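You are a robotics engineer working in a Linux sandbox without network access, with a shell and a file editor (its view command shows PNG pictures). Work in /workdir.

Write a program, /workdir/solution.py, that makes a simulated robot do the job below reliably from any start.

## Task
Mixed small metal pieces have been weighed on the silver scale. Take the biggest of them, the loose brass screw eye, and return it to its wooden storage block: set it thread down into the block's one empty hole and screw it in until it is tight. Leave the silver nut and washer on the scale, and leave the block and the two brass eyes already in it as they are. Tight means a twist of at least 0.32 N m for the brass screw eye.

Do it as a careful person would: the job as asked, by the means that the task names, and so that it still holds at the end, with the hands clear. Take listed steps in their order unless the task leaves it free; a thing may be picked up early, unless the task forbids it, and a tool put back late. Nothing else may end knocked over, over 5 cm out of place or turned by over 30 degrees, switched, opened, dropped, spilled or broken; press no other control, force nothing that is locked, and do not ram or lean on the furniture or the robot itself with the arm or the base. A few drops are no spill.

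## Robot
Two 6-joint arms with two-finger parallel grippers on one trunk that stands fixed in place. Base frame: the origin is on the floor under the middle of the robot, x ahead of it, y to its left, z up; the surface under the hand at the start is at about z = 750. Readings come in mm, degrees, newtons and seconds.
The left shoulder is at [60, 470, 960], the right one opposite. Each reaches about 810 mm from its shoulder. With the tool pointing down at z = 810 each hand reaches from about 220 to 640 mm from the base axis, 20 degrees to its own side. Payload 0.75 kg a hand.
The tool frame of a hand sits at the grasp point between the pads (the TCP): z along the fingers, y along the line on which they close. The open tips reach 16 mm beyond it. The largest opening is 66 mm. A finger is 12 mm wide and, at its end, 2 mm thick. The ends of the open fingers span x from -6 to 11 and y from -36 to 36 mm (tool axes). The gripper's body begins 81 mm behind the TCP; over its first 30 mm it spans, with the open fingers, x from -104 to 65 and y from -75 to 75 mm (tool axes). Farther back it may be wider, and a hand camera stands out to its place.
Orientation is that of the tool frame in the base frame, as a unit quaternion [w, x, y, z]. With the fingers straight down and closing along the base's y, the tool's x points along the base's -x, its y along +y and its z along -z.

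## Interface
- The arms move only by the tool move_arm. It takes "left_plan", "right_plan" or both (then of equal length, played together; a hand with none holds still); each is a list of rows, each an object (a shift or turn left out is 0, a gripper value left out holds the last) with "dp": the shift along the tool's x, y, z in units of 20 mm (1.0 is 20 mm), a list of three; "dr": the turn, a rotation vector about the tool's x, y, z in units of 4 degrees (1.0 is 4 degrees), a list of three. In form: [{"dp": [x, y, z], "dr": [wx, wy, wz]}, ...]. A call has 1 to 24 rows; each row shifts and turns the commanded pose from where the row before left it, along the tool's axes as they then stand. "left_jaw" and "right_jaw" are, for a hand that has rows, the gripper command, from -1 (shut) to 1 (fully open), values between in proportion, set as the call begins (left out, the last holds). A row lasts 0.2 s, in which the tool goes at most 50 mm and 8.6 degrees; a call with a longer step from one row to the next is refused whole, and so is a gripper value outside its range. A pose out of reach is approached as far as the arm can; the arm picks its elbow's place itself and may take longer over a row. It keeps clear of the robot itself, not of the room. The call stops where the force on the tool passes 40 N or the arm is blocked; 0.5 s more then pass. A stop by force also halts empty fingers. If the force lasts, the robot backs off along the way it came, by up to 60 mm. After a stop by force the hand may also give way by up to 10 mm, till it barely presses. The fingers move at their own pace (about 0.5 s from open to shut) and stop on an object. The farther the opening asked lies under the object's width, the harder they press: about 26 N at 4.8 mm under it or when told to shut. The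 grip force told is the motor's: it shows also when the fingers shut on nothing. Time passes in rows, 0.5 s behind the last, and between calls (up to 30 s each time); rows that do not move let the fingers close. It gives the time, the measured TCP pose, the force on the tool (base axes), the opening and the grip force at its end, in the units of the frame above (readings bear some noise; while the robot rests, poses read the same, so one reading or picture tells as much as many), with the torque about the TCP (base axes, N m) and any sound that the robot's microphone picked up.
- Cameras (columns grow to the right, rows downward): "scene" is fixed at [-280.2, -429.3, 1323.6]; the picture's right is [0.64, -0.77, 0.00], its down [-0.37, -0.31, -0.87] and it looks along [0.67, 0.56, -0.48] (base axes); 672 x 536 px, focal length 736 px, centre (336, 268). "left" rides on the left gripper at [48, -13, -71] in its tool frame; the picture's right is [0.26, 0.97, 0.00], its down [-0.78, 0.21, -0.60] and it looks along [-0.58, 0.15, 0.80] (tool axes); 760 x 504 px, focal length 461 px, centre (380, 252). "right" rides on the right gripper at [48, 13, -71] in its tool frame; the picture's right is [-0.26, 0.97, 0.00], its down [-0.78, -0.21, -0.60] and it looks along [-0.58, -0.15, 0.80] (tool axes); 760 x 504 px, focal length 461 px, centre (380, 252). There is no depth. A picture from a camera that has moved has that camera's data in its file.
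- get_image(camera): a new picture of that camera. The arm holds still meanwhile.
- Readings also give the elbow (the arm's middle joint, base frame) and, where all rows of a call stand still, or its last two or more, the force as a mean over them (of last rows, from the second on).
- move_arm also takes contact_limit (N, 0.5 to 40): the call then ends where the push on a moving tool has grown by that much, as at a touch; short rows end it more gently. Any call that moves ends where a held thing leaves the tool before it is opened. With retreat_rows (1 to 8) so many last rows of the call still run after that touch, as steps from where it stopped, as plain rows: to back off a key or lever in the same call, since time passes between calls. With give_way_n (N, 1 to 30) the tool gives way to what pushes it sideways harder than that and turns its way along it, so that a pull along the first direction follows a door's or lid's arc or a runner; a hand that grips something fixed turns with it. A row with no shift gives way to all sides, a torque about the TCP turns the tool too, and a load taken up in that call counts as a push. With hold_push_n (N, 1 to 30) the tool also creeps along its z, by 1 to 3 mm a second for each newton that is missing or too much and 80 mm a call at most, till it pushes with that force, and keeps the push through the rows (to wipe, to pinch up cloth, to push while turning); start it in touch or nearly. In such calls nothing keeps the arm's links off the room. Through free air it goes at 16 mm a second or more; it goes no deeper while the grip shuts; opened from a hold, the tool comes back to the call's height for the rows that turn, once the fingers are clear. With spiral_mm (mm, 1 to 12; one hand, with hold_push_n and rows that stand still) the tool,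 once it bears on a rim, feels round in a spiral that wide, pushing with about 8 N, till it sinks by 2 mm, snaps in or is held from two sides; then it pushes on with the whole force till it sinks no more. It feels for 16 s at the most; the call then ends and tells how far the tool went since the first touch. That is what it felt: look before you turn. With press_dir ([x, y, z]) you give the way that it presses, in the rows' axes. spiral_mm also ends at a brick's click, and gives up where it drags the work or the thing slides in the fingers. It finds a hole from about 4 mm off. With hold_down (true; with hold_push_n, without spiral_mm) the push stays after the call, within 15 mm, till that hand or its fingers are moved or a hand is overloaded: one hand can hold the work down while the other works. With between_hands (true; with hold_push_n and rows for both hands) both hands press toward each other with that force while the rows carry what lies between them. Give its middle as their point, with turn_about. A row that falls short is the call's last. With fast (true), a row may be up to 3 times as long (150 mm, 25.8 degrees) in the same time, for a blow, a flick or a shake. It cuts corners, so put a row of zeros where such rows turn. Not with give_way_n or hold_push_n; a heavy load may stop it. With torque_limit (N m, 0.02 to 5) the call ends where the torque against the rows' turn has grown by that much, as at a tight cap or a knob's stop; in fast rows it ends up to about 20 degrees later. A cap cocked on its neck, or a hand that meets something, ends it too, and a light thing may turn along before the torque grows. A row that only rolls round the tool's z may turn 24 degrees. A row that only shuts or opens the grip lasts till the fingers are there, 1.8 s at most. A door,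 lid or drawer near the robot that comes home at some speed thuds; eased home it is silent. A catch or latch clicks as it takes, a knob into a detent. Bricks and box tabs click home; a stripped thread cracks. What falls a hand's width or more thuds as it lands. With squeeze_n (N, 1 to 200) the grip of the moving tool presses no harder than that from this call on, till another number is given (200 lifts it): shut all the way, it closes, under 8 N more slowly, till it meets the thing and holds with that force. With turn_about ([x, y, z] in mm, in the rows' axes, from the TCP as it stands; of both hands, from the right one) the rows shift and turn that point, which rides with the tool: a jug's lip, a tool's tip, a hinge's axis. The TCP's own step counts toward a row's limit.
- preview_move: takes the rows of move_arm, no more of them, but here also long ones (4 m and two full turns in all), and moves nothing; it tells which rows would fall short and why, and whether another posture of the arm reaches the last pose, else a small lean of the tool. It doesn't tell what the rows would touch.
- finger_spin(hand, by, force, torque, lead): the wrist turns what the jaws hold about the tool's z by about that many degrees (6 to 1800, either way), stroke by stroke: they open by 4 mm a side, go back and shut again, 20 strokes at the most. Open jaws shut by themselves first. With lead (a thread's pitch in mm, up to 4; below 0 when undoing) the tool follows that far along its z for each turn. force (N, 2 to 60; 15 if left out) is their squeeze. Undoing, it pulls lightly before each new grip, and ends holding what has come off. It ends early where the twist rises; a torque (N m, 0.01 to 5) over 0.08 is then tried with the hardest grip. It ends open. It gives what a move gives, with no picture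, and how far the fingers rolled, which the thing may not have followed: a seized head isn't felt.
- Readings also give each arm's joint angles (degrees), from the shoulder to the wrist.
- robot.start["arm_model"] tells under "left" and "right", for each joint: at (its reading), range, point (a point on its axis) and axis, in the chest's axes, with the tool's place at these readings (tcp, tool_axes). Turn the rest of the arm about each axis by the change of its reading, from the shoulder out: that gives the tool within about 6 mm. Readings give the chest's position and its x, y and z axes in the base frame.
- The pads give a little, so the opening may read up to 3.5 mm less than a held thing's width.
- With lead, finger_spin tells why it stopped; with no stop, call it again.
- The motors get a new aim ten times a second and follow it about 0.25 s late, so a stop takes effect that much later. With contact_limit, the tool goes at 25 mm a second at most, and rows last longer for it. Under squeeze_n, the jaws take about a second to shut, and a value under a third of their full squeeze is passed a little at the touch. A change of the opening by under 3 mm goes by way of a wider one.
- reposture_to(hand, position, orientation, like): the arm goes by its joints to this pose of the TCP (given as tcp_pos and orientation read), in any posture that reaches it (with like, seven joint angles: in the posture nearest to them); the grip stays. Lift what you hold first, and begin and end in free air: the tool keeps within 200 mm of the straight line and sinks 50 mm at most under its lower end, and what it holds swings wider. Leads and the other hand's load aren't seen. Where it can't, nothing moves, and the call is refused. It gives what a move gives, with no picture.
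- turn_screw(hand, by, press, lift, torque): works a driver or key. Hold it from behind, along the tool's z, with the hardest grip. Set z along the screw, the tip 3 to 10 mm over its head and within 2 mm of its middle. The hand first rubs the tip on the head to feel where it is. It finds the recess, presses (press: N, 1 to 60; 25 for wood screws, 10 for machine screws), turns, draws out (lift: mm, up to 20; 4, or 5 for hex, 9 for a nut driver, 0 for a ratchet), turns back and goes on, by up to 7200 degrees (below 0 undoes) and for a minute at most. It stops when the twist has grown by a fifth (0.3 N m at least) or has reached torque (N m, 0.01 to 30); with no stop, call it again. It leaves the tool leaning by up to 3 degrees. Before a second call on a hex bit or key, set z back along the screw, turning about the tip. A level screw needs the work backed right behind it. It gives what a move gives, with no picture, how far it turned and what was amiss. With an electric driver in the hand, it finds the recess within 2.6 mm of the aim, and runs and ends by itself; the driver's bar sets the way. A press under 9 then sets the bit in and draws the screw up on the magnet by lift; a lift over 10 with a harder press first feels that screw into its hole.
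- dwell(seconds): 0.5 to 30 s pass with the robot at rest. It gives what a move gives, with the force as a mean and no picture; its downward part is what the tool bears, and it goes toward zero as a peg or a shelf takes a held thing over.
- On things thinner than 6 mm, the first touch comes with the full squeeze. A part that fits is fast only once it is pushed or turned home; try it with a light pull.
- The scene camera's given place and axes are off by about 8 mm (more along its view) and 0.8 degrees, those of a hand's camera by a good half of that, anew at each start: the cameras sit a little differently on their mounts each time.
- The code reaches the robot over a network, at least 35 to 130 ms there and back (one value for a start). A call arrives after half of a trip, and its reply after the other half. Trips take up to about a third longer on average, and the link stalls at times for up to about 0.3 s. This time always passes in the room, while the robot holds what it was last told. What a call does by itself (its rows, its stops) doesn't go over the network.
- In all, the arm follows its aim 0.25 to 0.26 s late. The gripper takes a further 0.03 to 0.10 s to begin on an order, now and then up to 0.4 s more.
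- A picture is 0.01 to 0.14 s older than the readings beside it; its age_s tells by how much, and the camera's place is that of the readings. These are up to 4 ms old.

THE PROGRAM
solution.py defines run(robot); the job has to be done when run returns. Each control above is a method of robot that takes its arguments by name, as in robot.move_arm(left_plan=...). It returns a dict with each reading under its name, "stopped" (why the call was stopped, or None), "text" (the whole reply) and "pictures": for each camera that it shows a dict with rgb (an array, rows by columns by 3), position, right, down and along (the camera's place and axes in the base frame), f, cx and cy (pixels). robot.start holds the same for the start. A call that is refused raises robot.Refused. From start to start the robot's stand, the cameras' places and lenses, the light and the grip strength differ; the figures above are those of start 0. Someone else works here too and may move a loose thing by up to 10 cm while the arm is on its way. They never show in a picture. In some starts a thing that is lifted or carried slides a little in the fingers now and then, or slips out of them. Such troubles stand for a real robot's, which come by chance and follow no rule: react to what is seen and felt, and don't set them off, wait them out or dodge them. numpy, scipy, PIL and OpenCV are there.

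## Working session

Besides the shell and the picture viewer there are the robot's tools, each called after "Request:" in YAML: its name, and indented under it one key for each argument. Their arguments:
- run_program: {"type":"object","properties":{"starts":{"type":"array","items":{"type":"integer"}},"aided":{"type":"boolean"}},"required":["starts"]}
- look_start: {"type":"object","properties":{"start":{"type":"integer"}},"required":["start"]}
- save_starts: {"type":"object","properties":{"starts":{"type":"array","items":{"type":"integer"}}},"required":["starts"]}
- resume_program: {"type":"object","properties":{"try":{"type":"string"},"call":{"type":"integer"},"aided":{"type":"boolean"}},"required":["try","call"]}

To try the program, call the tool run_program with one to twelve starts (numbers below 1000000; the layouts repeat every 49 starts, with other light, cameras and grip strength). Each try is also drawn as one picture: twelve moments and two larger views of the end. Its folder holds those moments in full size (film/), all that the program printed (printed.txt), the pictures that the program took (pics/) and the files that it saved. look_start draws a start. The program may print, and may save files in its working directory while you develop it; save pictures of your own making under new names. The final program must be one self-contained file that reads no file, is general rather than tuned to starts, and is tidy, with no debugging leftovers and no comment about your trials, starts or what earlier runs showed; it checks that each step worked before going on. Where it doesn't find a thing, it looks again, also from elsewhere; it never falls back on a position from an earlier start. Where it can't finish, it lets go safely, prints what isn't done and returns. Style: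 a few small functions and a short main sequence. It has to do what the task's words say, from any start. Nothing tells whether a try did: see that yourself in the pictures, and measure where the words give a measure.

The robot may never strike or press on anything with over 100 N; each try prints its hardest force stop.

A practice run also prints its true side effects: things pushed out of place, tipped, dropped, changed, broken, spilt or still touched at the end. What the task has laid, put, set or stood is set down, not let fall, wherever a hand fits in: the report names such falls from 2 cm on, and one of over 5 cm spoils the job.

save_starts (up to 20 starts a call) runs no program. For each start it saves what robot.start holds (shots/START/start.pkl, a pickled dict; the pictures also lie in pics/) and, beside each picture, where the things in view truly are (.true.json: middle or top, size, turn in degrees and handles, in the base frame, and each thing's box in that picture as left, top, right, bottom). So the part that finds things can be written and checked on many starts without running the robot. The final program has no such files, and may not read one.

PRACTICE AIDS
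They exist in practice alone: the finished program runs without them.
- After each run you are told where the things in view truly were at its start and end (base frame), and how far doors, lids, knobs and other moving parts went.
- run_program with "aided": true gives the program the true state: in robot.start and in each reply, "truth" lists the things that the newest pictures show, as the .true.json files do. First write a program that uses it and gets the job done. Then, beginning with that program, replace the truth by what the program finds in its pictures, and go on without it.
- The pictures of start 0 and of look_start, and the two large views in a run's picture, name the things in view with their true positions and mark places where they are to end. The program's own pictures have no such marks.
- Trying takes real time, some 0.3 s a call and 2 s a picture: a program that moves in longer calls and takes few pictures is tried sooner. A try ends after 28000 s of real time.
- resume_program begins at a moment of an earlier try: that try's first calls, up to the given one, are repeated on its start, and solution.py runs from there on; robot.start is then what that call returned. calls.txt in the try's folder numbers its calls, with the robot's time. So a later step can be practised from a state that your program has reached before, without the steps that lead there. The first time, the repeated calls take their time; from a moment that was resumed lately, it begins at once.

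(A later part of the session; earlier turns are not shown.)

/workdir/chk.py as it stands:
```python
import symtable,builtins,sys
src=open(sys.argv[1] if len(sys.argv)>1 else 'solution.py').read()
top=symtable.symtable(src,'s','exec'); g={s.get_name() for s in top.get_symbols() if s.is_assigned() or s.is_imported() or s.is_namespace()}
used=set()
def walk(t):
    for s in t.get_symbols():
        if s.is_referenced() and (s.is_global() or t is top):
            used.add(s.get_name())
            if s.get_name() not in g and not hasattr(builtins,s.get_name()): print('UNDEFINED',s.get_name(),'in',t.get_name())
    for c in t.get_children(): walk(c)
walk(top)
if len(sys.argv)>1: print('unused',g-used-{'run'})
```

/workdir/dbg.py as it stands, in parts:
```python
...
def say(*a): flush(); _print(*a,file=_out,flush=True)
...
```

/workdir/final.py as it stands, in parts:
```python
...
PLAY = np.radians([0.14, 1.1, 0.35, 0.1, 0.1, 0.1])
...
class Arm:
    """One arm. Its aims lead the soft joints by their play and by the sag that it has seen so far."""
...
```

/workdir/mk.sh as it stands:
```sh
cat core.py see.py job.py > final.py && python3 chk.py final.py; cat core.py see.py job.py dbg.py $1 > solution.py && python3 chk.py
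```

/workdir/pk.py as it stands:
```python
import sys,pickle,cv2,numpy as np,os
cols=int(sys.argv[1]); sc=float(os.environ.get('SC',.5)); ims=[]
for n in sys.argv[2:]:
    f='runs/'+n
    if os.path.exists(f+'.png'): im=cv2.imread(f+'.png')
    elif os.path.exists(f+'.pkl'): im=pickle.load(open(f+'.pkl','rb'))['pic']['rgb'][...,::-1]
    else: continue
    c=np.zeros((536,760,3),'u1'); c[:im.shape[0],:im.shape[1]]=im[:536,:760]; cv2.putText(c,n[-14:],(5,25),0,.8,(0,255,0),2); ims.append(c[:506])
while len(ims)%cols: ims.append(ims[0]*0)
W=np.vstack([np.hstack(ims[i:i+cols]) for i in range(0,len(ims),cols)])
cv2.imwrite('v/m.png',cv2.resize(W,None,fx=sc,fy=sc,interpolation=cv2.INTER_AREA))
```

View /workdir/runs/039_start119/film.png

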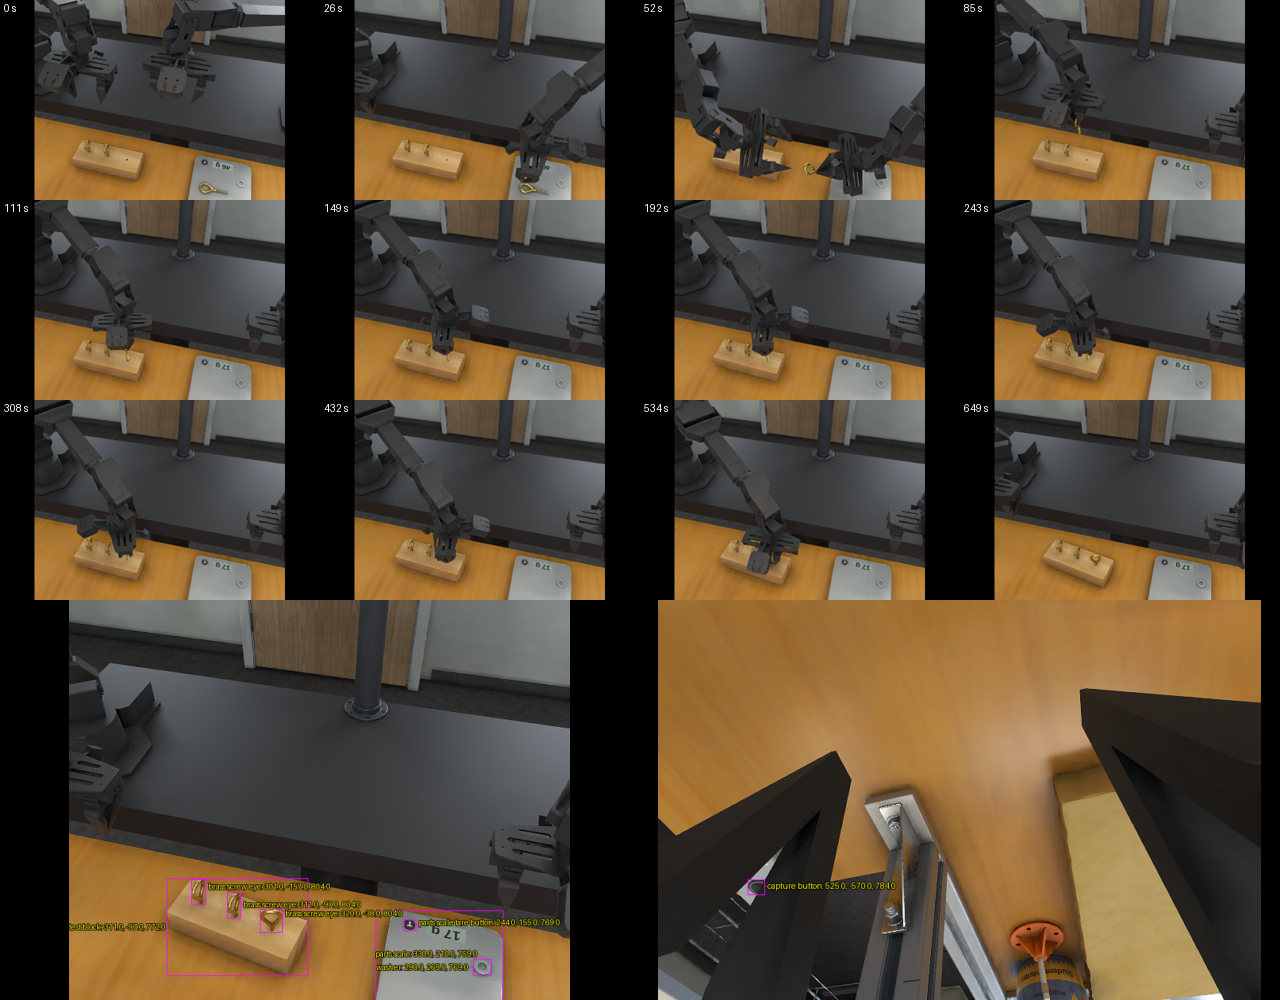

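```bash
cd /workdir && cat > exp21.py <<'EOF'
_move2=Arm.move
def move(self,*poses,**k):
    try: _move2(self,*poses,**k)
    finally:
        if self.side=='right' and not k.get('press',0)>5:
            say('  SAG','T' if k.get('touching') else 'm',np.degrees(self.sag).round(2).tolist(),'slack',(self.slack/PLAY).round(2).tolist(),'miss',np.degrees(self.goal-self.q).round(2).tolist(),'q',np.degrees(self.q).round(1).tolist())
Arm.move=move
EOF
sh mk.sh exp21.py; head -c 1500 runs/039_start119/calls.txt; echo; sed -n '200,215p' runs/039_start119/calls.txt | cut -c1-400
```

```text
unused set()
1 1.6 s move_arm
2 2.6 s move_arm
3 4.9 s move_arm
4 7.7 s move_arm
5 9.0 s move_arm
6 11.2 s move_arm
7 11.3 s get_image
8 13.8 s move_arm
9 13.8 s get_image
10 15.9 s get_image
11 18.8 s move_arm
12 21.1 s move_arm
13 21.2 s get_image
14 25.8 s move_arm
15 25.9 s get_image
16 28.1 s move_arm
17 28.2 s get_image
18 30.5 s move_arm
19 30.6 s get_image
20 33.0 s move_arm
21 34.2 s move_arm
22 35.5 s move_arm
23 36.7 s move_arm
24 37.9 s move_arm
25 39.6 s move_arm
26 40.8 s move_arm
27 42.2 s move_arm
28 44.1 s move_arm
29 45.7 s move_arm
30 48.1 s move_arm
31 51.8 s move_arm
32 53.4 s move_arm
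33 53.5 s get_image
34 55.1 s move_arm
35 56.3 s move_arm
36 57.5 s move_arm
37 57.6 s get_image
38 61.6 s move_arm
39 62.9 s move_arm
40 64.1 s move_arm
41 65.5 s move_arm
42 67.1 s move_arm
43 68.7 s move_arm
44 70.6 s move_arm
45 72.4 s move_arm
46 74.2 s move_arm
47 75.7 s move_arm
48 79.9 s move_arm
49 81.6 s move_arm
50 84.0 s move_arm
51 85.2 s move_arm
52 85.3 s get_image
53 91.0 s move_arm
54 91.2 s get_image
55 94.2 s move_arm
56 94.3 s get_image
57 97.4 s move_arm
58 98.6 s move_arm
59 100.1 s move_arm
60 101.3 s move_arm
61 102.5 s move_arm
62 104.0 s move_arm
63 105.4 s move_arm
64 106.8 s move_arm
65 110.5 s move_arm
66 111.7 s move_arm
67 111.8 s get_image
68 113.8 s move_arm
69 114.0 s get_image
70 116.0 s move_arm
71 119.7 s move_arm
72 121.1 s move_arm
73 124.9 s move_arm
74 125.0 s get_image
75 129.0 s move_arm
76 130.4 s move_arm
77 131.6 s move_arm
78 133.3 s move_a
200 392.1 s move_arm
201 393.8 s move_arm
202 399.3 s move_arm
203 400.3 s move_arm
204 402.6 s move_arm
205 406.2 s move_arm
206 406.3 s get_image
207 410.2 s move_arm
208 411.4 s move_arm
209 412.6 s move_arm
210 413.9 s move_arm
211 415.1 s move_arm
212 416.5 s move_arm
213 421.9 s move_arm
214 422.9 s move_arm
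215 424.4 s move_arm
```

Request:
run_program:
  starts: [119,113,121]

```text
start 119: the program ran to its end; ended at 757 s after 446 calls; force stops 0; side effects: test block was pushed out of place; picture: runs/040_start119/film.png
truly, at the start (base frame, mm): test block middle [310.0, -130.0, 772.0], turned -90.0 degrees; brass screw eye middle [310.0, -130.0, 804.0], turned -90.0 degrees; brass screw eye middle [310.0, -190.0, 804.0], turned -90.0 degrees; parts scale tare button middle [244.0, 155.0, 769.0], slid to -0.0 (shut 0.0, open 2.0); brass screw eye middle [330.0, 191.0, 771.0], turned -95.0 degrees; parts scale middle [330.0, 210.0, 759.0], turned -90.0 degrees; washer middle [290.0, 265.0, 769.0], turned -90.0 degrees; nut middle [390.0, 250.0, 772.0], turned -90.0 degrees; screw eye middle [646.0, -66.0, 793.0], turned -74.0 degrees; spring clamp middle [647.0, 41.0, 796.0], turned 60.0 degrees
truly, at the end (base frame, mm): test block middle [363.0, -91.0, 772.0], turned -22.0 degrees; washer middle [290.0, 265.0, 769.0], turned -90.0 degrees; parts scale middle [330.0, 210.0, 759.0], turned -90.0 degrees; parts scale tare button middle [244.0, 155.0, 769.0], slid to -0.0 (shut 0.0, open 2.0); brass screw eye middle [419.0, -113.0, 804.0], turned -22.0 degrees; brass screw eye middle [363.0, -91.0, 804.0], turned -22.0 degrees; brass screw eye middle [304.0, 77.0, 753.0], turned -66.0 degrees; capture button middle [525.0, -570.0, 784.0], slid to -0.0 (shut 0.0, open 2.0)
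truly, parts that move: parts scale tare button slides from 0 (shut) to 2 (open) mm: -0 at the start, -0 to -0 on the way, -0 at the end; clamp lever turns from 0 (shut) to 27 (open) degrees: -0 at the start, -0 to -0 on the way, -0 at the end; clamp lever turns from 0 (shut) to 27 (open) degrees: -0 at the start, -0 to -0 on the way, -0 at the end; clamp lever turns from 0 (shut) to 27 (open) degrees: -0 at the start, -0 to -0 on the way, -0 at the end; clamp lever turns from 0 (shut) to 27 (open) degrees: -0 at the start, -0 to -0 on the way, -0 at the end; capture button slides from 0 (shut) to 2 (open) mm: -0 at the start, -0 to -0 on the way, -0 at the end

start 113: the program ran to its end; ended at 606 s after 337 calls; force stops 0; side effects: none; picture: runs/040_start113/film.png
truly, at the start (base frame, mm): test block middle [310.0, -130.0, 772.0], turned -90.0 degrees; brass screw eye middle [310.0, -190.0, 804.0], turned -90.0 degrees; brass screw eye middle [310.0, -130.0, 804.0], turned -90.0 degrees; brass screw eye middle [330.0, 191.0, 771.0], turned -95.0 degrees; parts scale tare button middle [244.0, 155.0, 769.0], slid to -0.0 (shut 0.0, open 2.0); parts scale middle [330.0, 210.0, 759.0], turned -90.0 degrees; nut middle [390.0, 250.0, 772.0], turned -90.0 degrees; washer middle [290.0, 265.0, 769.0], turned -90.0 degrees; screw eye middle [646.0, -66.0, 793.0], turned -74.0 degrees; clamp lever middle [709.0, -82.0, 796.0], turned to -0.0 degrees (shut 0.0, open 27.0); spring clamp middle [708.0, -66.0, 796.0], turned 1.0 degrees; spring clamp middle [647.0, 41.0, 796.0], turned 60.0 degrees; clamp lever middle [662.0, 33.0, 796.0], turned to -0.0 degrees (shut 0.0, open 27.0); foam pad middle [685.0, 8.0, 770.0]; clamp tray middle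 [512.0, 410.0, 766.0], turned -90.0 degrees
truly, at the end (base frame, mm): test block middle [316.0, -111.0, 772.0], turned -95.0 degrees; brass screw eye middle [310.0, -171.0, 804.0], turned -95.0 degrees; washer middle [290.0, 265.0, 769.0], turned -90.0 degrees; nut middle [390.0, 250.0, 772.0], turned -90.0 degrees; parts scale middle [330.0, 210.0, 759.0], turned -90.0 degrees; brass screw eye middle [316.0, -111.0, 804.0], turned -95.0 degrees; parts scale tare button middle [244.0, 155.0, 769.0], slid to -0.0 (shut 0.0, open 2.0); brass screw eye middle [321.0, -52.0, 804.0], turned 18.0 degrees; clamp tray middle [512.0, 410.0, 766.0], turned -90.0 degrees; capture button middle [525.0, -570.0, 784.0], slid to -0.0 (shut 0.0, open 2.0); eye tray middle [512.0, 565.0, 766.0], turned -90.0 degrees; screw eye middle [646.0, -66.0, 793.0], turned -74.0 degrees; spring clamp middle [647.0, 41.0, 796.0], turned 60.0 degrees
truly, parts that move: parts scale tare button slides from 0 (shut) to 2 (open) mm: -0 at the start, -0 to -0 on the way, -0 at the end; clamp lever turns from 0 (shut) to 27 (open) degrees: -0 at the start, -0 to -0 on the way, -0 at the end; clamp lever turns from 0 (shut) to 27 (open) degrees: -0 at the start, -0 to -0 on the way, -0 at the end; clamp lever turns from 0 (shut) to 27 (open) degrees: -0 at the start, -0 to -0 on the way, -0 at the end; capture button slides from 0 (shut) to 2 (open) mm: -0 at the start, -0 to -0 on the way, -0 at the end

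start 121: the program ran to its end; ended at 611 s after 333 calls; force stops 0; side effects: none; picture: runs/040_start121/film.png
truly, at the start (base frame, mm): test block middle [310.0, -180.0, 772.0], turned -90.0 degrees; brass screw eye middle [310.0, -240.0, 804.0], turned -90.0 degrees; brass screw eye middle [310.0, -180.0, 804.0], turned -90.0 degrees; brass screw eye middle [330.0, 141.0, 771.0], turned -95.0 degrees; parts scale middle [330.0, 160.0, 759.0], turned -90.0 degrees; parts scale tare button middle [244.0, 105.0, 769.0], slid to -0.0 (shut 0.0, open 2.0); nut middle [390.0, 200.0, 772.0], turned -90.0 degrees; washer middle [290.0, 215.0, 769.0], turned -90.0 degrees; spring clamp middle [647.0, -10.0, 796.0], turned 60.0 degrees; clamp lever middle [662.0, -17.0, 796.0], turned to -0.0 degrees (shut 0.0, open 27.0); screw eye middle [646.0, -117.0, 793.0], turned -75.0 degrees; clamp tray middle [512.0, 360.0, 766.0], turned -90.0 degrees; foam pad middle [685.0, -42.0, 770.0]; clamp lever middle [709.0, -132.0, 796.0], turned to -0.0 degrees (shut 0.0, open 27.0); screw eye middle [725.0, -7.0, 793.0], turned -109.0 degrees; spring clamp middle [708.0, -116.0, 796.0], turned 1.0 degrees
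truly, at the end (base frame, mm): test block middle [303.0, -177.0, 772.0], turned -95.0 degrees; brass screw eye middle [298.0, -237.0, 804.0], turned -95.0 degrees; brass screw eye middle [303.0, -177.0, 804.0], turned -95.0 degrees; washer middle [290.0, 215.0, 769.0], turned -90.0 degrees; nut middle [390.0, 200.0, 772.0], turned -90.0 degrees; brass screw eye middle [308.0, -117.0, 804.0], turned -46.0 degrees; parts scale middle [330.0, 160.0, 759.0], turned -90.0 degrees; clamp tray middle [512.0, 360.0, 766.0], turned -90.0 degrees; parts scale tare button middle [244.0, 105.0, 769.0], slid to -0.0 (shut 0.0, open 2.0); eye tray middle [512.0, 515.0, 766.0], turned -90.0 degrees; screw eye middle [646.0, -117.0, 793.0], turned -75.0 degrees; capture button middle [525.0, -620.0, 784.0], slid to -0.0 (shut 0.0, open 2.0)
truly, parts that move: parts scale tare button slides from 0 (shut) to 2 (open) mm: -0 at the start, -0 to -0 on the way, -0 at the end; clamp lever turns from 0 (shut) to 27 (open) degrees: -0 at the start, -0 to -0 on the way, -0 at the end; clamp lever turns from 0 (shut) to 27 (open) degrees: -0 at the start, -0 to -0 on the way, -0 at the end; clamp lever turns from 0 (shut) to 27 (open) degrees: -0 at the start, -0 to -0 on the way, -0 at the end; capture button slides from 0 (shut) to 2 (open) mm: -0 at the start, -0 to -0 on the way, -0 at the end
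```

```bash
cd /workdir && grep -v "SAG\|pressed" runs/040_start119/dbg.txt | cut -c1-190 | sed -n '18,175p'
```

```text
    search_eye ([[330.8 170.  768.9] z[  2 100   4] x[-100    2   -2]], 0.96)
      l T [331.6 207.5 781.4] err [-1.2  0.7  2.4] [ 0.2 -0.  -0. ] F [ 1. -1. 15.] tz 0.07 w 20.1 q6 133
      l T [330.4 208.2 783.8] err [-0.2  0.   0.1] [-0.1  0.1  0. ] F [ 0. -2. -1.] tz -0.01 w 19.9 q6 133
      shut l 5.2 [330.1 208.1 784. ] [ 1.  -0.4 -0.1]
>> hand_over
v8 r [363.  40. 905.] w 66.0 m 0.28 
    search_eye ([[358.1  60.4 871.2] z[-22  72 -65] x[-98 -18  13]], 0.87)
v9 r [363.  43. 888.] w 66.0 m 0.28 
    search_eye ([[358.6  59.6 870.6] z[-26  72 -64] x[-97 -21  16]], 0.82)
      shut r 5.4 [359.   59.3 870.1] [ 1.2 -0.3  0. ]
v10 r [292. -95. 950.] w 5.0 m 0.28 
    search_block ([[308.8 -71.6 792.5] z[  0   0 100] x[   0 -100    0]], 0.98)
    fit_block ([[308.2 -71.8 793.3] z[  0  -1 100] x[   2 -100   -1]], (162, 293, 24))
>> start_thread
v11 r [298. -66. 898.] w 5.0 m 0.28 
    search_held_eye ([[297.7 -65.6 894.7] z[  4 -25 -97] x[ 26 -93  25]], 0.57)
    fit_block ([[309.  -76.1 793.4] z[  0   0 100] x[   1 -100    0]], (46, 0, 24))
v12 r [301. -86. 879.] w 5.0 m 0.28 
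    search_held_eye ([[300.2 -88.4 879.1] z[   1    2 -100] x[ 26 -97  -1]], 0.56)
    fit_block ([[312.3 -74.  795.5] z[  0   0 100] x[   0 -100    0]], (45, 0, 24))
v13 r [305. -82. 877.] w 5.0 m 0.28 
    search_held_eye ([[304.4 -84.4 879.8] z[   0    0 -100] x[ 26 -97   0]], 0.55)
    fit_block ([[312.2 -73.9 795.4] z[  0   0 100] x[   0 -100    0]], (42, 0, 24))
      r T [312.8 -74.7 870.1] err [ 0.   0.3 -0.2] [0.2 0.3 0.2] F [ -8. -11.   1.] tz 0.05 w 5.0 q6 -62
      r T [312.7 -74.  868.3] err [0.7 1.1 1. ] [0.5 0.  0.2] F [-1. -3.  5.] tz 0.11 w 5.0 q6 -62
      r T [312.2 -74.2 866.5] err [1.7 1.2 1.3] [ 0.3 -0.2  0.2] F [3. 1. 8.] tz 0.11 w 5.0 q6 -61
      r T [311.4 -73.8 864.7] err [2.3 1.5 3.4] [ 0.5 -0.4  0.1] F [6. 4. 9.] tz 0.15 w 5.0 q6 -61
      r T [312.3 -74.5 864.8] err [-0.1  0.2 -0.5] [-0.2 -0.   0.4] F [-4. -8.  2.] tz 0.02 w 5.0 q6 50
      r T [312.3 -74.5 867.2] err [-0.4  0.1 -2.4] [-0.3  0.1  0.1] F [ 2.  2. -9.] tz -0.01 w 5.0 q6 50
v14 r [312. -74. 865.] w 5.0 m 0.28 
    fit_block ([[311.1 -78.7 791.1] z[ -1   1 100] x[   1 -100    1]], (41, 162, 24))
      r T [315.3 -69.5 873.2] err [-1.5  0.  -1.6] [0.1 0.3 0.2] F [ -8. -13.   0.] tz 0.05 w 5.0 q6 50
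v15 r [314. -70. 872.] w 5.0 m 0.28 
    fit_block ([[311.1 -79.  791.1] z[ -1   0 100] x[   1 -100    0]], (31, 166, 24))
      r T [312.3 -73.4 869.7] err [-0.3  0.4 -0.1] [ 0.   0.3 -0.3] F [-10. -14.  -0.] tz -0.32 w 5.2 q6 -119
| Attempt 1 broke off: the thread did not take.
>> regroup
v16 r [298. -93. 952.] w 2.6 m 0.28 
    search_block ([[304.4 -73.2 795.4] z[  0   0 100] x[ 56 -83   0]], 0.46)
    fit_block ([[304.5 -73.2 794.7] z[ -2   2 100] x[ 58 -81   3]], (5, 9, 24))
v17 r [ 364. -126. 1021.] w 2.6 m 0.28 
    search_block ([[304.2 -65.8 795. ] z[  0   0 100] x[ 50 -87   0]], 0.64)
v18 r [298. -83. 950.] w 2.6 m 0.28 
    search_block ([[304. -73. 795.] z[  0   0 100] x[ 90 -44   0]], 0.46)
    fit_block ([[304.5 -73.1 793.5] z[  2   0 100] x[ 94 -35  -1]], (62, 0, 24))
v19 r [348. -51. 964.] w 2.6 m 0.28 
    search_block ([[324.2 -64.2 795. ] z[  0   0 100] x[100  -7   0]], 0.44)
v20 r [ 360. -271.  965.] w 2.6 m 0.28 
    search_block ([[312.2 -73.9 795.4] z[  0   0 100] x[ 64 -77   0]], 0.26)
v21 r [ 277. -139.  921.] w 2.6 m 0.28 
    search_block ([[306.2 -55.9 795.4] z[  0   0 100] x[-56 -83   0]], 0.73)
v22 r [279. -73. 951.] w 2.6 m 0.28 
    search_block ([[303.9 -73.7 795.4] z[  0   0 100] x[ 94 -34   0]], 0.47)
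    fit_block ([[304.6 -74.  793.6] z[  1   2 100] x[ 94 -35   0]], (69, 0, 24))
v23 r [ 448. -134.  922.] w 2.6 m 0.28 
    search_block ([[306.2 -73.9 795.4] z[  0   0 100] x[ 94 -34   0]], 0.34)
| Attempt 2 broke off: the block is not found.
>> regroup
v24 r [296. -96. 948.] w 2.7 m 0.28 
    search_block ([[303.9 -73.2 795.4] z[  0   0 100] x[ 56 -83   0]], 0.49)
    fit_block ([[305.2 -73.  790.4] z[ -1   7 100] x[ 66 -75   6]], (6, 25, 24))
v25 r [ 363. -128. 1027.] w 2.7 m 0.28 
    search_block ([[304.2 -65.8 795. ] z[  0   0 100] x[ 50 -87   0]], 0.65)
v26 r [299. -84. 946.] w 2.7 m 0.28 
    search_block ([[304.2 -59.8 795. ] z[  0   0 100] x[ 53 -85   0]], 0.43)
v27 r [347. -52. 960.] w 2.7 m 0.28 
    search_block ([[294.2 -91.9 795.4] z[  0   0 100] x[37 93  0]], 0.29)
v28 r [ 360. -271.  965.] w 2.7 m 0.28 
    search_block ([[312.2 -73.9 795.4] z[  0   0 100] x[ 64 -77   0]], 0.27)
v29 r [ 279. -138.  924.] w 2.7 m 0.28 
    search_block ([[306.2 -55.9 795.4] z[  0   0 100] x[-56 -83   0]], 0.71)
v30 r [280. -73. 950.] w 2.7 m 0.28 
    search_block ([[303.9 -73.7 795.4] z[  0   0 100] x[ 93 -37   0]], 0.47)
    fit_block ([[304.5 -73.8 793.4] z[  2   3 100] x[ 94 -35  -1]], (65, 0, 24))
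v31 r [ 448. -134.  922.] w 2.7 m 0.28 
    search_block ([[306.2 -73.9 795.4] z[  0   0 100] x[ 94 -34   0]], 0.34)
| Attempt 3 broke off: the block is not found.
>> regroup
>> put_down
      r T [335.2  41.1 844. ] err [ 0.8 -0.2  0.2] [-0.2 -0.   0.1] F [1. 2. 5.] tz -0.21 w 2.7 q6 87
      r T [331.8  41.1 838. ] err [ 0.9 -0.5  0.6] [-0.1 -0.2  0.1] F [1. 2. 6.] tz -0.19 w 2.7 q6 88
      r T [328.4  41.1 832. ] err [ 1.  -0.7  0.8] [-0.2 -0.   0.1] F [1. 4. 4.] tz -0.2 w 2.7 q6 89
      r T [324.9  41.1 826. ] err [ 1.3 -0.7  1. ] [-0.1 -0.1  0.1] F [2. 3. 4.] tz -0.22 w 2.7 q6 90
      r T [321.5  41.1 820. ] err [ 1.  -0.7  0.3] [-0.1 -0.1  0.1] F [2. 4. 5.] tz -0.22 w 2.7 q6 91
      r T [318.   41.1 814. ] err [ 1.5 -1.2  1.2] [-0.1 -0.3  0.1] F [2. 5. 5.] tz -0.22 w 2.7 q6 92
      r T [314.6  41.1 808. ] err [4.  0.4 6.7] [ 0.1 -0.8  0.3] F [2. 5. 9.] tz -0.19 w 2.7 q6 93
      r T [311.1  41.1 802. ] err [ 3.9  1.6 10.8] [ 0.4 -1.   0.4] F [ 1.  2. 11.] tz -0.22 w 2.7 q6 94
v32 r [298. -95. 953.] w 65.5 m 0.28 
    search_block ([[303.9 -73.2 795.4] z[  0   0 100] x[ 94 -34   0]], 0.95)
    fit_block ([[304.3 -73.4 792.3] z[ -1   0 100] x[ 94 -35   1]], (120, 328, 24))
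v33 r [298. -95. 953.] w 65.5 m 0.28 
    ring ([[302.6 -73.1 827.1] z[   0    0 -100] x[99 12  0]], 0.04)
    survey None
v34 l [ 371.  128. 1027.] w 65.6 m 0.19 
    search_eye ([[278.8 115.  759.2] z[ 84 -54  -1] x[54 84  4]], 0.71)
>> pick
v35 l [265. 124. 862.] w 65.6 m 0.19 
    search_eye ([[282.2 110.6 749.1] z[ 83 -55   2] x[55 83  4]], 0.97)
v36 l [275. 113. 810.] w 65.6 m 0.19 
    search_eye ([[281.3 109.4 750.1] z[ 83 -56   2] x[56 83  2]], 0.90)
v37 l [290. 103. 785.] w 65.6 m 0.19 
    search_eye ([[280.8 108.9 751. ] z[ 83 -56   0] x[56 83  3]], 0.87)
      l T [311.9  88.  762. ] err [ 0.5 -1.   4.1] [-0.4 -0.2 -0.3] F [-2.  1. 11.] tz -0.02 w 20.0 q6 22
      l T [312.4  87.  766.1] err [0. 0. 0.] [0. 0. 0.] F [ 3. -5.  0.] tz 0.0 w 19.7 q6 22
      shut l 5.1 [312.6  87.3 766.1] [ 2.8 -5.6  0. ]
>> hand_over
v38 r [362.  40. 904.] w 65.5 m 0.28 
    search_eye ([[360.2  62.1 874.5] z[-24  68 -70] x[-97 -18  16]], 0.89)
v39 r [366.  44. 892.] w 65.5 m 0.28 
    search_eye ([[360.1  61.7 873.8] z[-28  67 -69] x[-96 -21  19]], 0.82)
      shut r 5.2 [360.6  61.2 873.6] [ -9.3 -12.3   2.4]
v40 r [306. -80. 950.] w 5.1 m 0.28 
    search_block ([[303.9 -73.4 792.2] z[  0   0 100] x[ 95 -31   0]], 0.70)
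    fit_block ([[303.3 -73.2 793.5] z[  3   0 100] x[ 94 -35  -3]], (64, 9, 24))
v41 r [ 364. -127. 1024.] w 5.1 m 0.28 
    search_block ([[301.8 -66.2 795. ] z[  0   0 100] x[ 67 -74   0]], 0.63)
v42 r [300. -80. 951.] w 5.0 m 0.28 
    search_block ([[303.  -73.5 795. ] z[  0   0 100] x[ 93 -37   0]], 0.68)
    fit_block ([[303.3 -73.7 793.5] z[  3   1 100] x[ 94 -35  -2]], (61, 5, 24))
v43 r [347. -51. 961.] w 5.0 m 0.28 
    search_block ([[296.7 -55.6 792.2] z[  0   0 100] x[ 34 -94   0]], 0.24)
v44 r [ 359. -273.  962.] w 5.0 m 0.28 
    search_block ([[296.7 -91.6 792.2] z[  0   0 100] x[ 72 -69   0]], 0.29)
v45 r [ 277. -137.  923.] w 5.0 m 0.28 
    search_block ([[302.7 -55.6 792.2] z[  0   0 100] x[-56 -83   0]], 0.57)
v46 r [277. -72. 947.] w 5.0 m 0.28 
    search_block ([[ 462.4 -108.4  792.2] z[  0   0 100] x[-99  10   0]], 0.77)
    fit_block ([[ 455.5 -117.5  795.2] z[ -1  -1 100] x[-97  26  -1]], (18, 13, 7))
v47 r [ 427. -107.  947.] w 5.0 m 0.28 
    search_block ([[ 450.4 -114.4  792.2] z[  0   0 100] x[ 97 -24   0]], 0.46)
    fit_block ([[ 465.6 -119.5  757.9] z[  8   3 100] x[99 -9 -8]], (10, 10, 15))
v48 r [ 448. -136.  922.] w 5.0 m 0.28 
    search_block ([[302.7 -73.6 792.2] z[  0   0 100] x[ 94 -34   0]], 0.38)
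| Attempt 4 broke off: the block is not found.
>> regroup
v49 r [306. -81. 949.] w 5.0 m 0.28 
    search_block ([[303.9 -73.9 792.2] z[  0   0 100] x[ 94 -34   0]], 0.71)
    fit_block ([[303.4 -73.6 793.3] z[  2   0 100] x[ 94 -35  -2]], (60, 5, 24))
v50 r [ 362. -127. 1021.] w 5.0 m 0.28 
    search_block ([[301.2 -66.2 795. ] z[  0   0 100] x[ 67 -74   0]], 0.65)
v51 r [300. -81. 951.] w 5.0 m 0.28 
    search_block ([[303.  -73.5 795. ] z[  0   0 100] x[ 94 -34   0]], 0.67)
    fit_block ([[303.2 -73.8 793.5] z[  3   2 100] x[ 94 -35  -2]], (61, 3, 24))
v52 r [348. -51. 961.] w 5.0 m 0.28 
    search_block ([[320.7 -67.6 792.2] z[  0   0 100] x[100  -3   0]], 0.24)
v53 r [ 361. -270.  964.] w 5.0 m 0.28 
    search_block ([[296.7 -91.6 792.2] z[  0   0 100] x[ 72 -69   0]], 0.29)
v54 r [ 278. -138.  923.] w 5.0 m 0.28 
    search_block ([[302.7 -55.6 792.2] z[  0   0 100] x[-56 -83   0]], 0.59)
v55 r [277. -72. 947.] w 5.0 m 0.28 
    search_block ([[303.9 -74.4 792.2] z[  0   0 100] x[ 95 -31   0]], 0.74)
    fit_block ([[303.5 -74.4 792.7] z[  1   2 100] x[ 94 -35   0]], (73, 31, 24))
v56 r [ 448. -136.  921.] w 5.0 m 0.28 
    search_block ([[302.7 -73.6 792.2] z[  0   0 100] x[ 94 -34   0]], 0.38)
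| Attempt 5 broke off: the block is not found.
>> regroup
v57 r [307. -79. 949.] w 5.0 m 0.28 
    search_block ([[303.4 -73.9 792.2] z[  0   0 100] x[ 95 -31   0]], 0.70)
```

View /workdir/runs/040_start119/film.png

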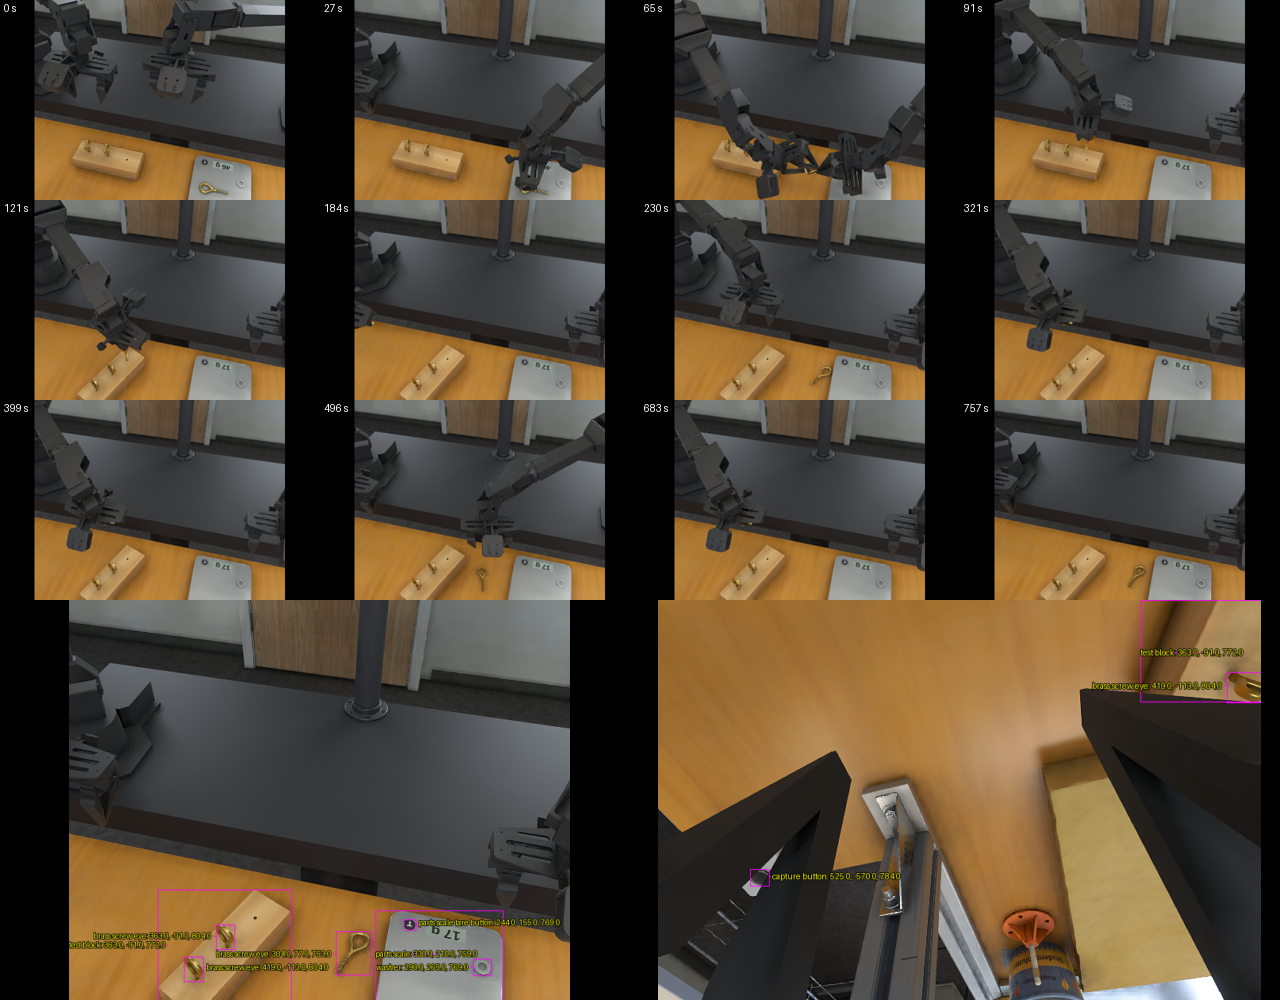

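```bash
cd /workdir && SC=.8 python3 pk.py 2 040_start119/v12 040_start119/v13 040_start119/v14 040_start119/v15 040_start119/v16 040_start119/v40; grep -n "" runs/040_start119/dbg.txt | sed -n '/v13 r/,/v16 r/p' | cut -c1-220; sed -n 55,75p runs/040_start119/calls.txt
```

```text
61:v13 r [305. -82. 877.] w 5.0 m 0.28 
62:    search_held_eye ([[304.4 -84.4 879.8] z[   0    0 -100] x[ 26 -97   0]], 0.55)
63:    fit_block ([[312.2 -73.9 795.4] z[  0   0 100] x[   0 -100    0]], (42, 0, 24))
64:  SAG m [0.01, -0.41, -0.05, 0.35, -0.14, -0.39] slack [1.44, 0.88, 0.64, 0.94, 2.0, 2.0] miss [-0.21, 0.15, -0.25, -0.01, 0.28, -0.32] q [52.1, 24.1, 94.5, 15.7, 54.9, -60.7]
65:  SAG m [0.03, -0.42, -0.05, 0.34, -0.06, -0.44] slack [1.38, 0.88, 0.64, 0.94, 2.0, 2.0] miss [0.04, -0.02, -0.01, -0.02, 0.15, -0.09] q [51.8, 24.3, 94.3, 15.8, 55.0, -61.0]
66:      r T [312.8 -74.7 870.1] err [ 0.   0.3 -0.2] [0.2 0.3 0.2] F [ -8. -11.   1.] tz 0.05 w 5.0 q6 -62
67:  SAG T [0.03, -0.42, -0.05, 0.34, -0.06, -0.44] slack [1.38, 0.88, 0.64, 0.94, 2.0, 2.0] miss [0.13, -0.1, 0.08, -0.44, -0.08, 0.52] q [51.8, 24.8, 94.1, 16.2, 54.9, -61.5]
68:      r T [312.7 -74.  868.3] err [0.7 1.1 1. ] [0.5 0.  0.2] F [-1. -3.  5.] tz 0.11 w 5.0 q6 -62
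69:  SAG T [0.03, -0.42, -0.05, 0.34, -0.06, -0.44] slack [1.38, 0.88, 0.64, 0.94, 2.0, 2.0] miss [0.13, 0.02, 0.11, -0.48, 0.11, 0.55] q [51.9, 24.9, 94.0, 16.3, 54.5, -61.6]
70:      r T [312.2 -74.2 866.5] err [1.7 1.2 1.3] [ 0.3 -0.2  0.2] F [3. 1. 8.] tz 0.11 w 5.0 q6 -61
71:  SAG T [0.03, -0.42, -0.05, 0.34, -0.06, -0.44] slack [1.38, 0.88, 0.64, 0.94, 2.0, 2.0] miss [0.08, -0.04, 0.32, -0.04, 0.02, 0.33] q [52.0, 25.0, 94.1, 15.9, 54.3, -61.4]
72:      r T [311.4 -73.8 864.7] err [2.3 1.5 3.4] [ 0.5 -0.4  0.1] F [6. 4. 9.] tz 0.15 w 5.0 q6 -61
73:  SAG T [0.03, -0.42, -0.05, 0.34, -0.06, -0.44] slack [1.38, 0.88, 0.64, 0.94, 2.0, 2.0] miss [0.13, 0.18, 0.38, -0.03, -0.02, 0.16] q [52.0, 24.9, 94.2, 15.9, 54.0, -61.2]
74:      r T [312.3 -74.5 864.8] err [-0.1  0.2 -0.5] [-0.2 -0.   0.4] F [-4. -8.  2.] tz 0.02 w 5.0 q6 50
75:  SAG T [0.03, -0.42, -0.05, 0.34, -0.06, -0.44] slack [1.38, 0.88, 0.64, 0.94, 2.0, 2.0] miss [-0.06, -0.14, 0.13, 0.08, -0.13, 0.28] q [60.4, 24.6, 94.8, -8.7, 52.8, 50.1]
76:      r T [312.3 -74.5 867.2] err [-0.4  0.1 -2.4] [-0.3  0.1  0.1] F [ 2.  2. -9.] tz -0.01 w 5.0 q6 50
77:  SAG T [0.03, -0.42, -0.05, 0.34, -0.06, -0.44] slack [1.38, 0.88, 0.64, 0.94, 2.0, 2.0] miss [-0.08, -0.36, 0.12, 0.09, -0.08, 0.01] q [60.5, 24.6, 94.6, -8.6, 53.1, 50.3]
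78:v14 r [312. -74. 865.] w 5.0 m 0.28 
79:    fit_block ([[311.1 -78.7 791.1] z[ -1   1 100] x[   1 -100    1]], (41, 162, 24))
80:      r T [315.3 -69.5 873.2] err [-1.5  0.  -1.6] [0.1 0.3 0.2] F [ -8. -13.   0.] tz 0.05 w 5.0 q6 50
81:  SAG T [0.03, -0.42, -0.05, 0.34, -0.06, -0.44] slack [1.38, 0.88, 0.64, 0.94, 2.0, 2.0] miss [-0.03, -0.02, -0.3, -0.34, 0.32, 0.25] q [60.4, 24.7, 93.0, -8.0, 54.3, 49.8]
82:v15 r [314. -70. 872.] w 5.0 m 0.28 
83:    fit_block ([[311.1 -79.  791.1] z[ -1   0 100] x[   1 -100    0]], (31, 166, 24))
84:      r T [312.3 -73.4 869.7] err [-0.3  0.4 -0.1] [ 0.   0.3 -0.3] F [-10. -14.  -0.] tz -0.32 w 5.2 q6 -119
85:  SAG T [0.03, -0.42, -0.05, 0.34, -0.06, -0.44] slack [1.38, 0.88, 0.64, 0.94, 2.0, 2.0] miss [0.04, -0.1, 0.1, -0.23, -0.12, -0.25] q [51.2, 32.8, 80.5, 15.8, 73.5, -118.7]
86:| Attempt 1 broke off: the thread did not take.
87:>> regroup
88:  SAG m [0.02, -0.64, 0.02, 0.2, -0.03, -0.28] slack [1.38, 0.96, 0.56, 1.51, 2.0, 2.0] miss [-0.01, -0.43, 0.14, -0.29, 0.06, 0.31] q [51.3, 29.2, 74.2, 15.4, 83.4, -116.4]
89:  SAG m [0.08, -0.61, 0.17, 0.13, -0.1, -0.03] slack [1.55, 0.95, 0.74, 1.79, 2.0, 2.0] miss [0.12, 0.05, 0.31, -0.14, -0.12, 0.5] q [56.4, 19.5, 84.2, 3.0, 76.9, 55.3]
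90:v16 r [298. -93. 952.] w 2.6 m 0.28 
55 93.5 s move_arm
56 94.8 s move_arm
57 94.8 s get_image
58 97.1 s move_arm
59 98.3 s move_arm
60 98.5 s get_image
61 101.3 s move_arm
62 102.5 s move_arm
63 104.0 s move_arm
64 105.2 s move_arm
65 106.4 s move_arm
66 107.8 s move_arm
67 111.5 s move_arm
68 112.7 s move_arm
69 112.8 s get_image
70 114.8 s move_arm
71 115.0 s get_image
72 120.6 s move_arm
73 121.6 s move_arm
74 122.6 s move_arm
75 123.8 s move_arm
```

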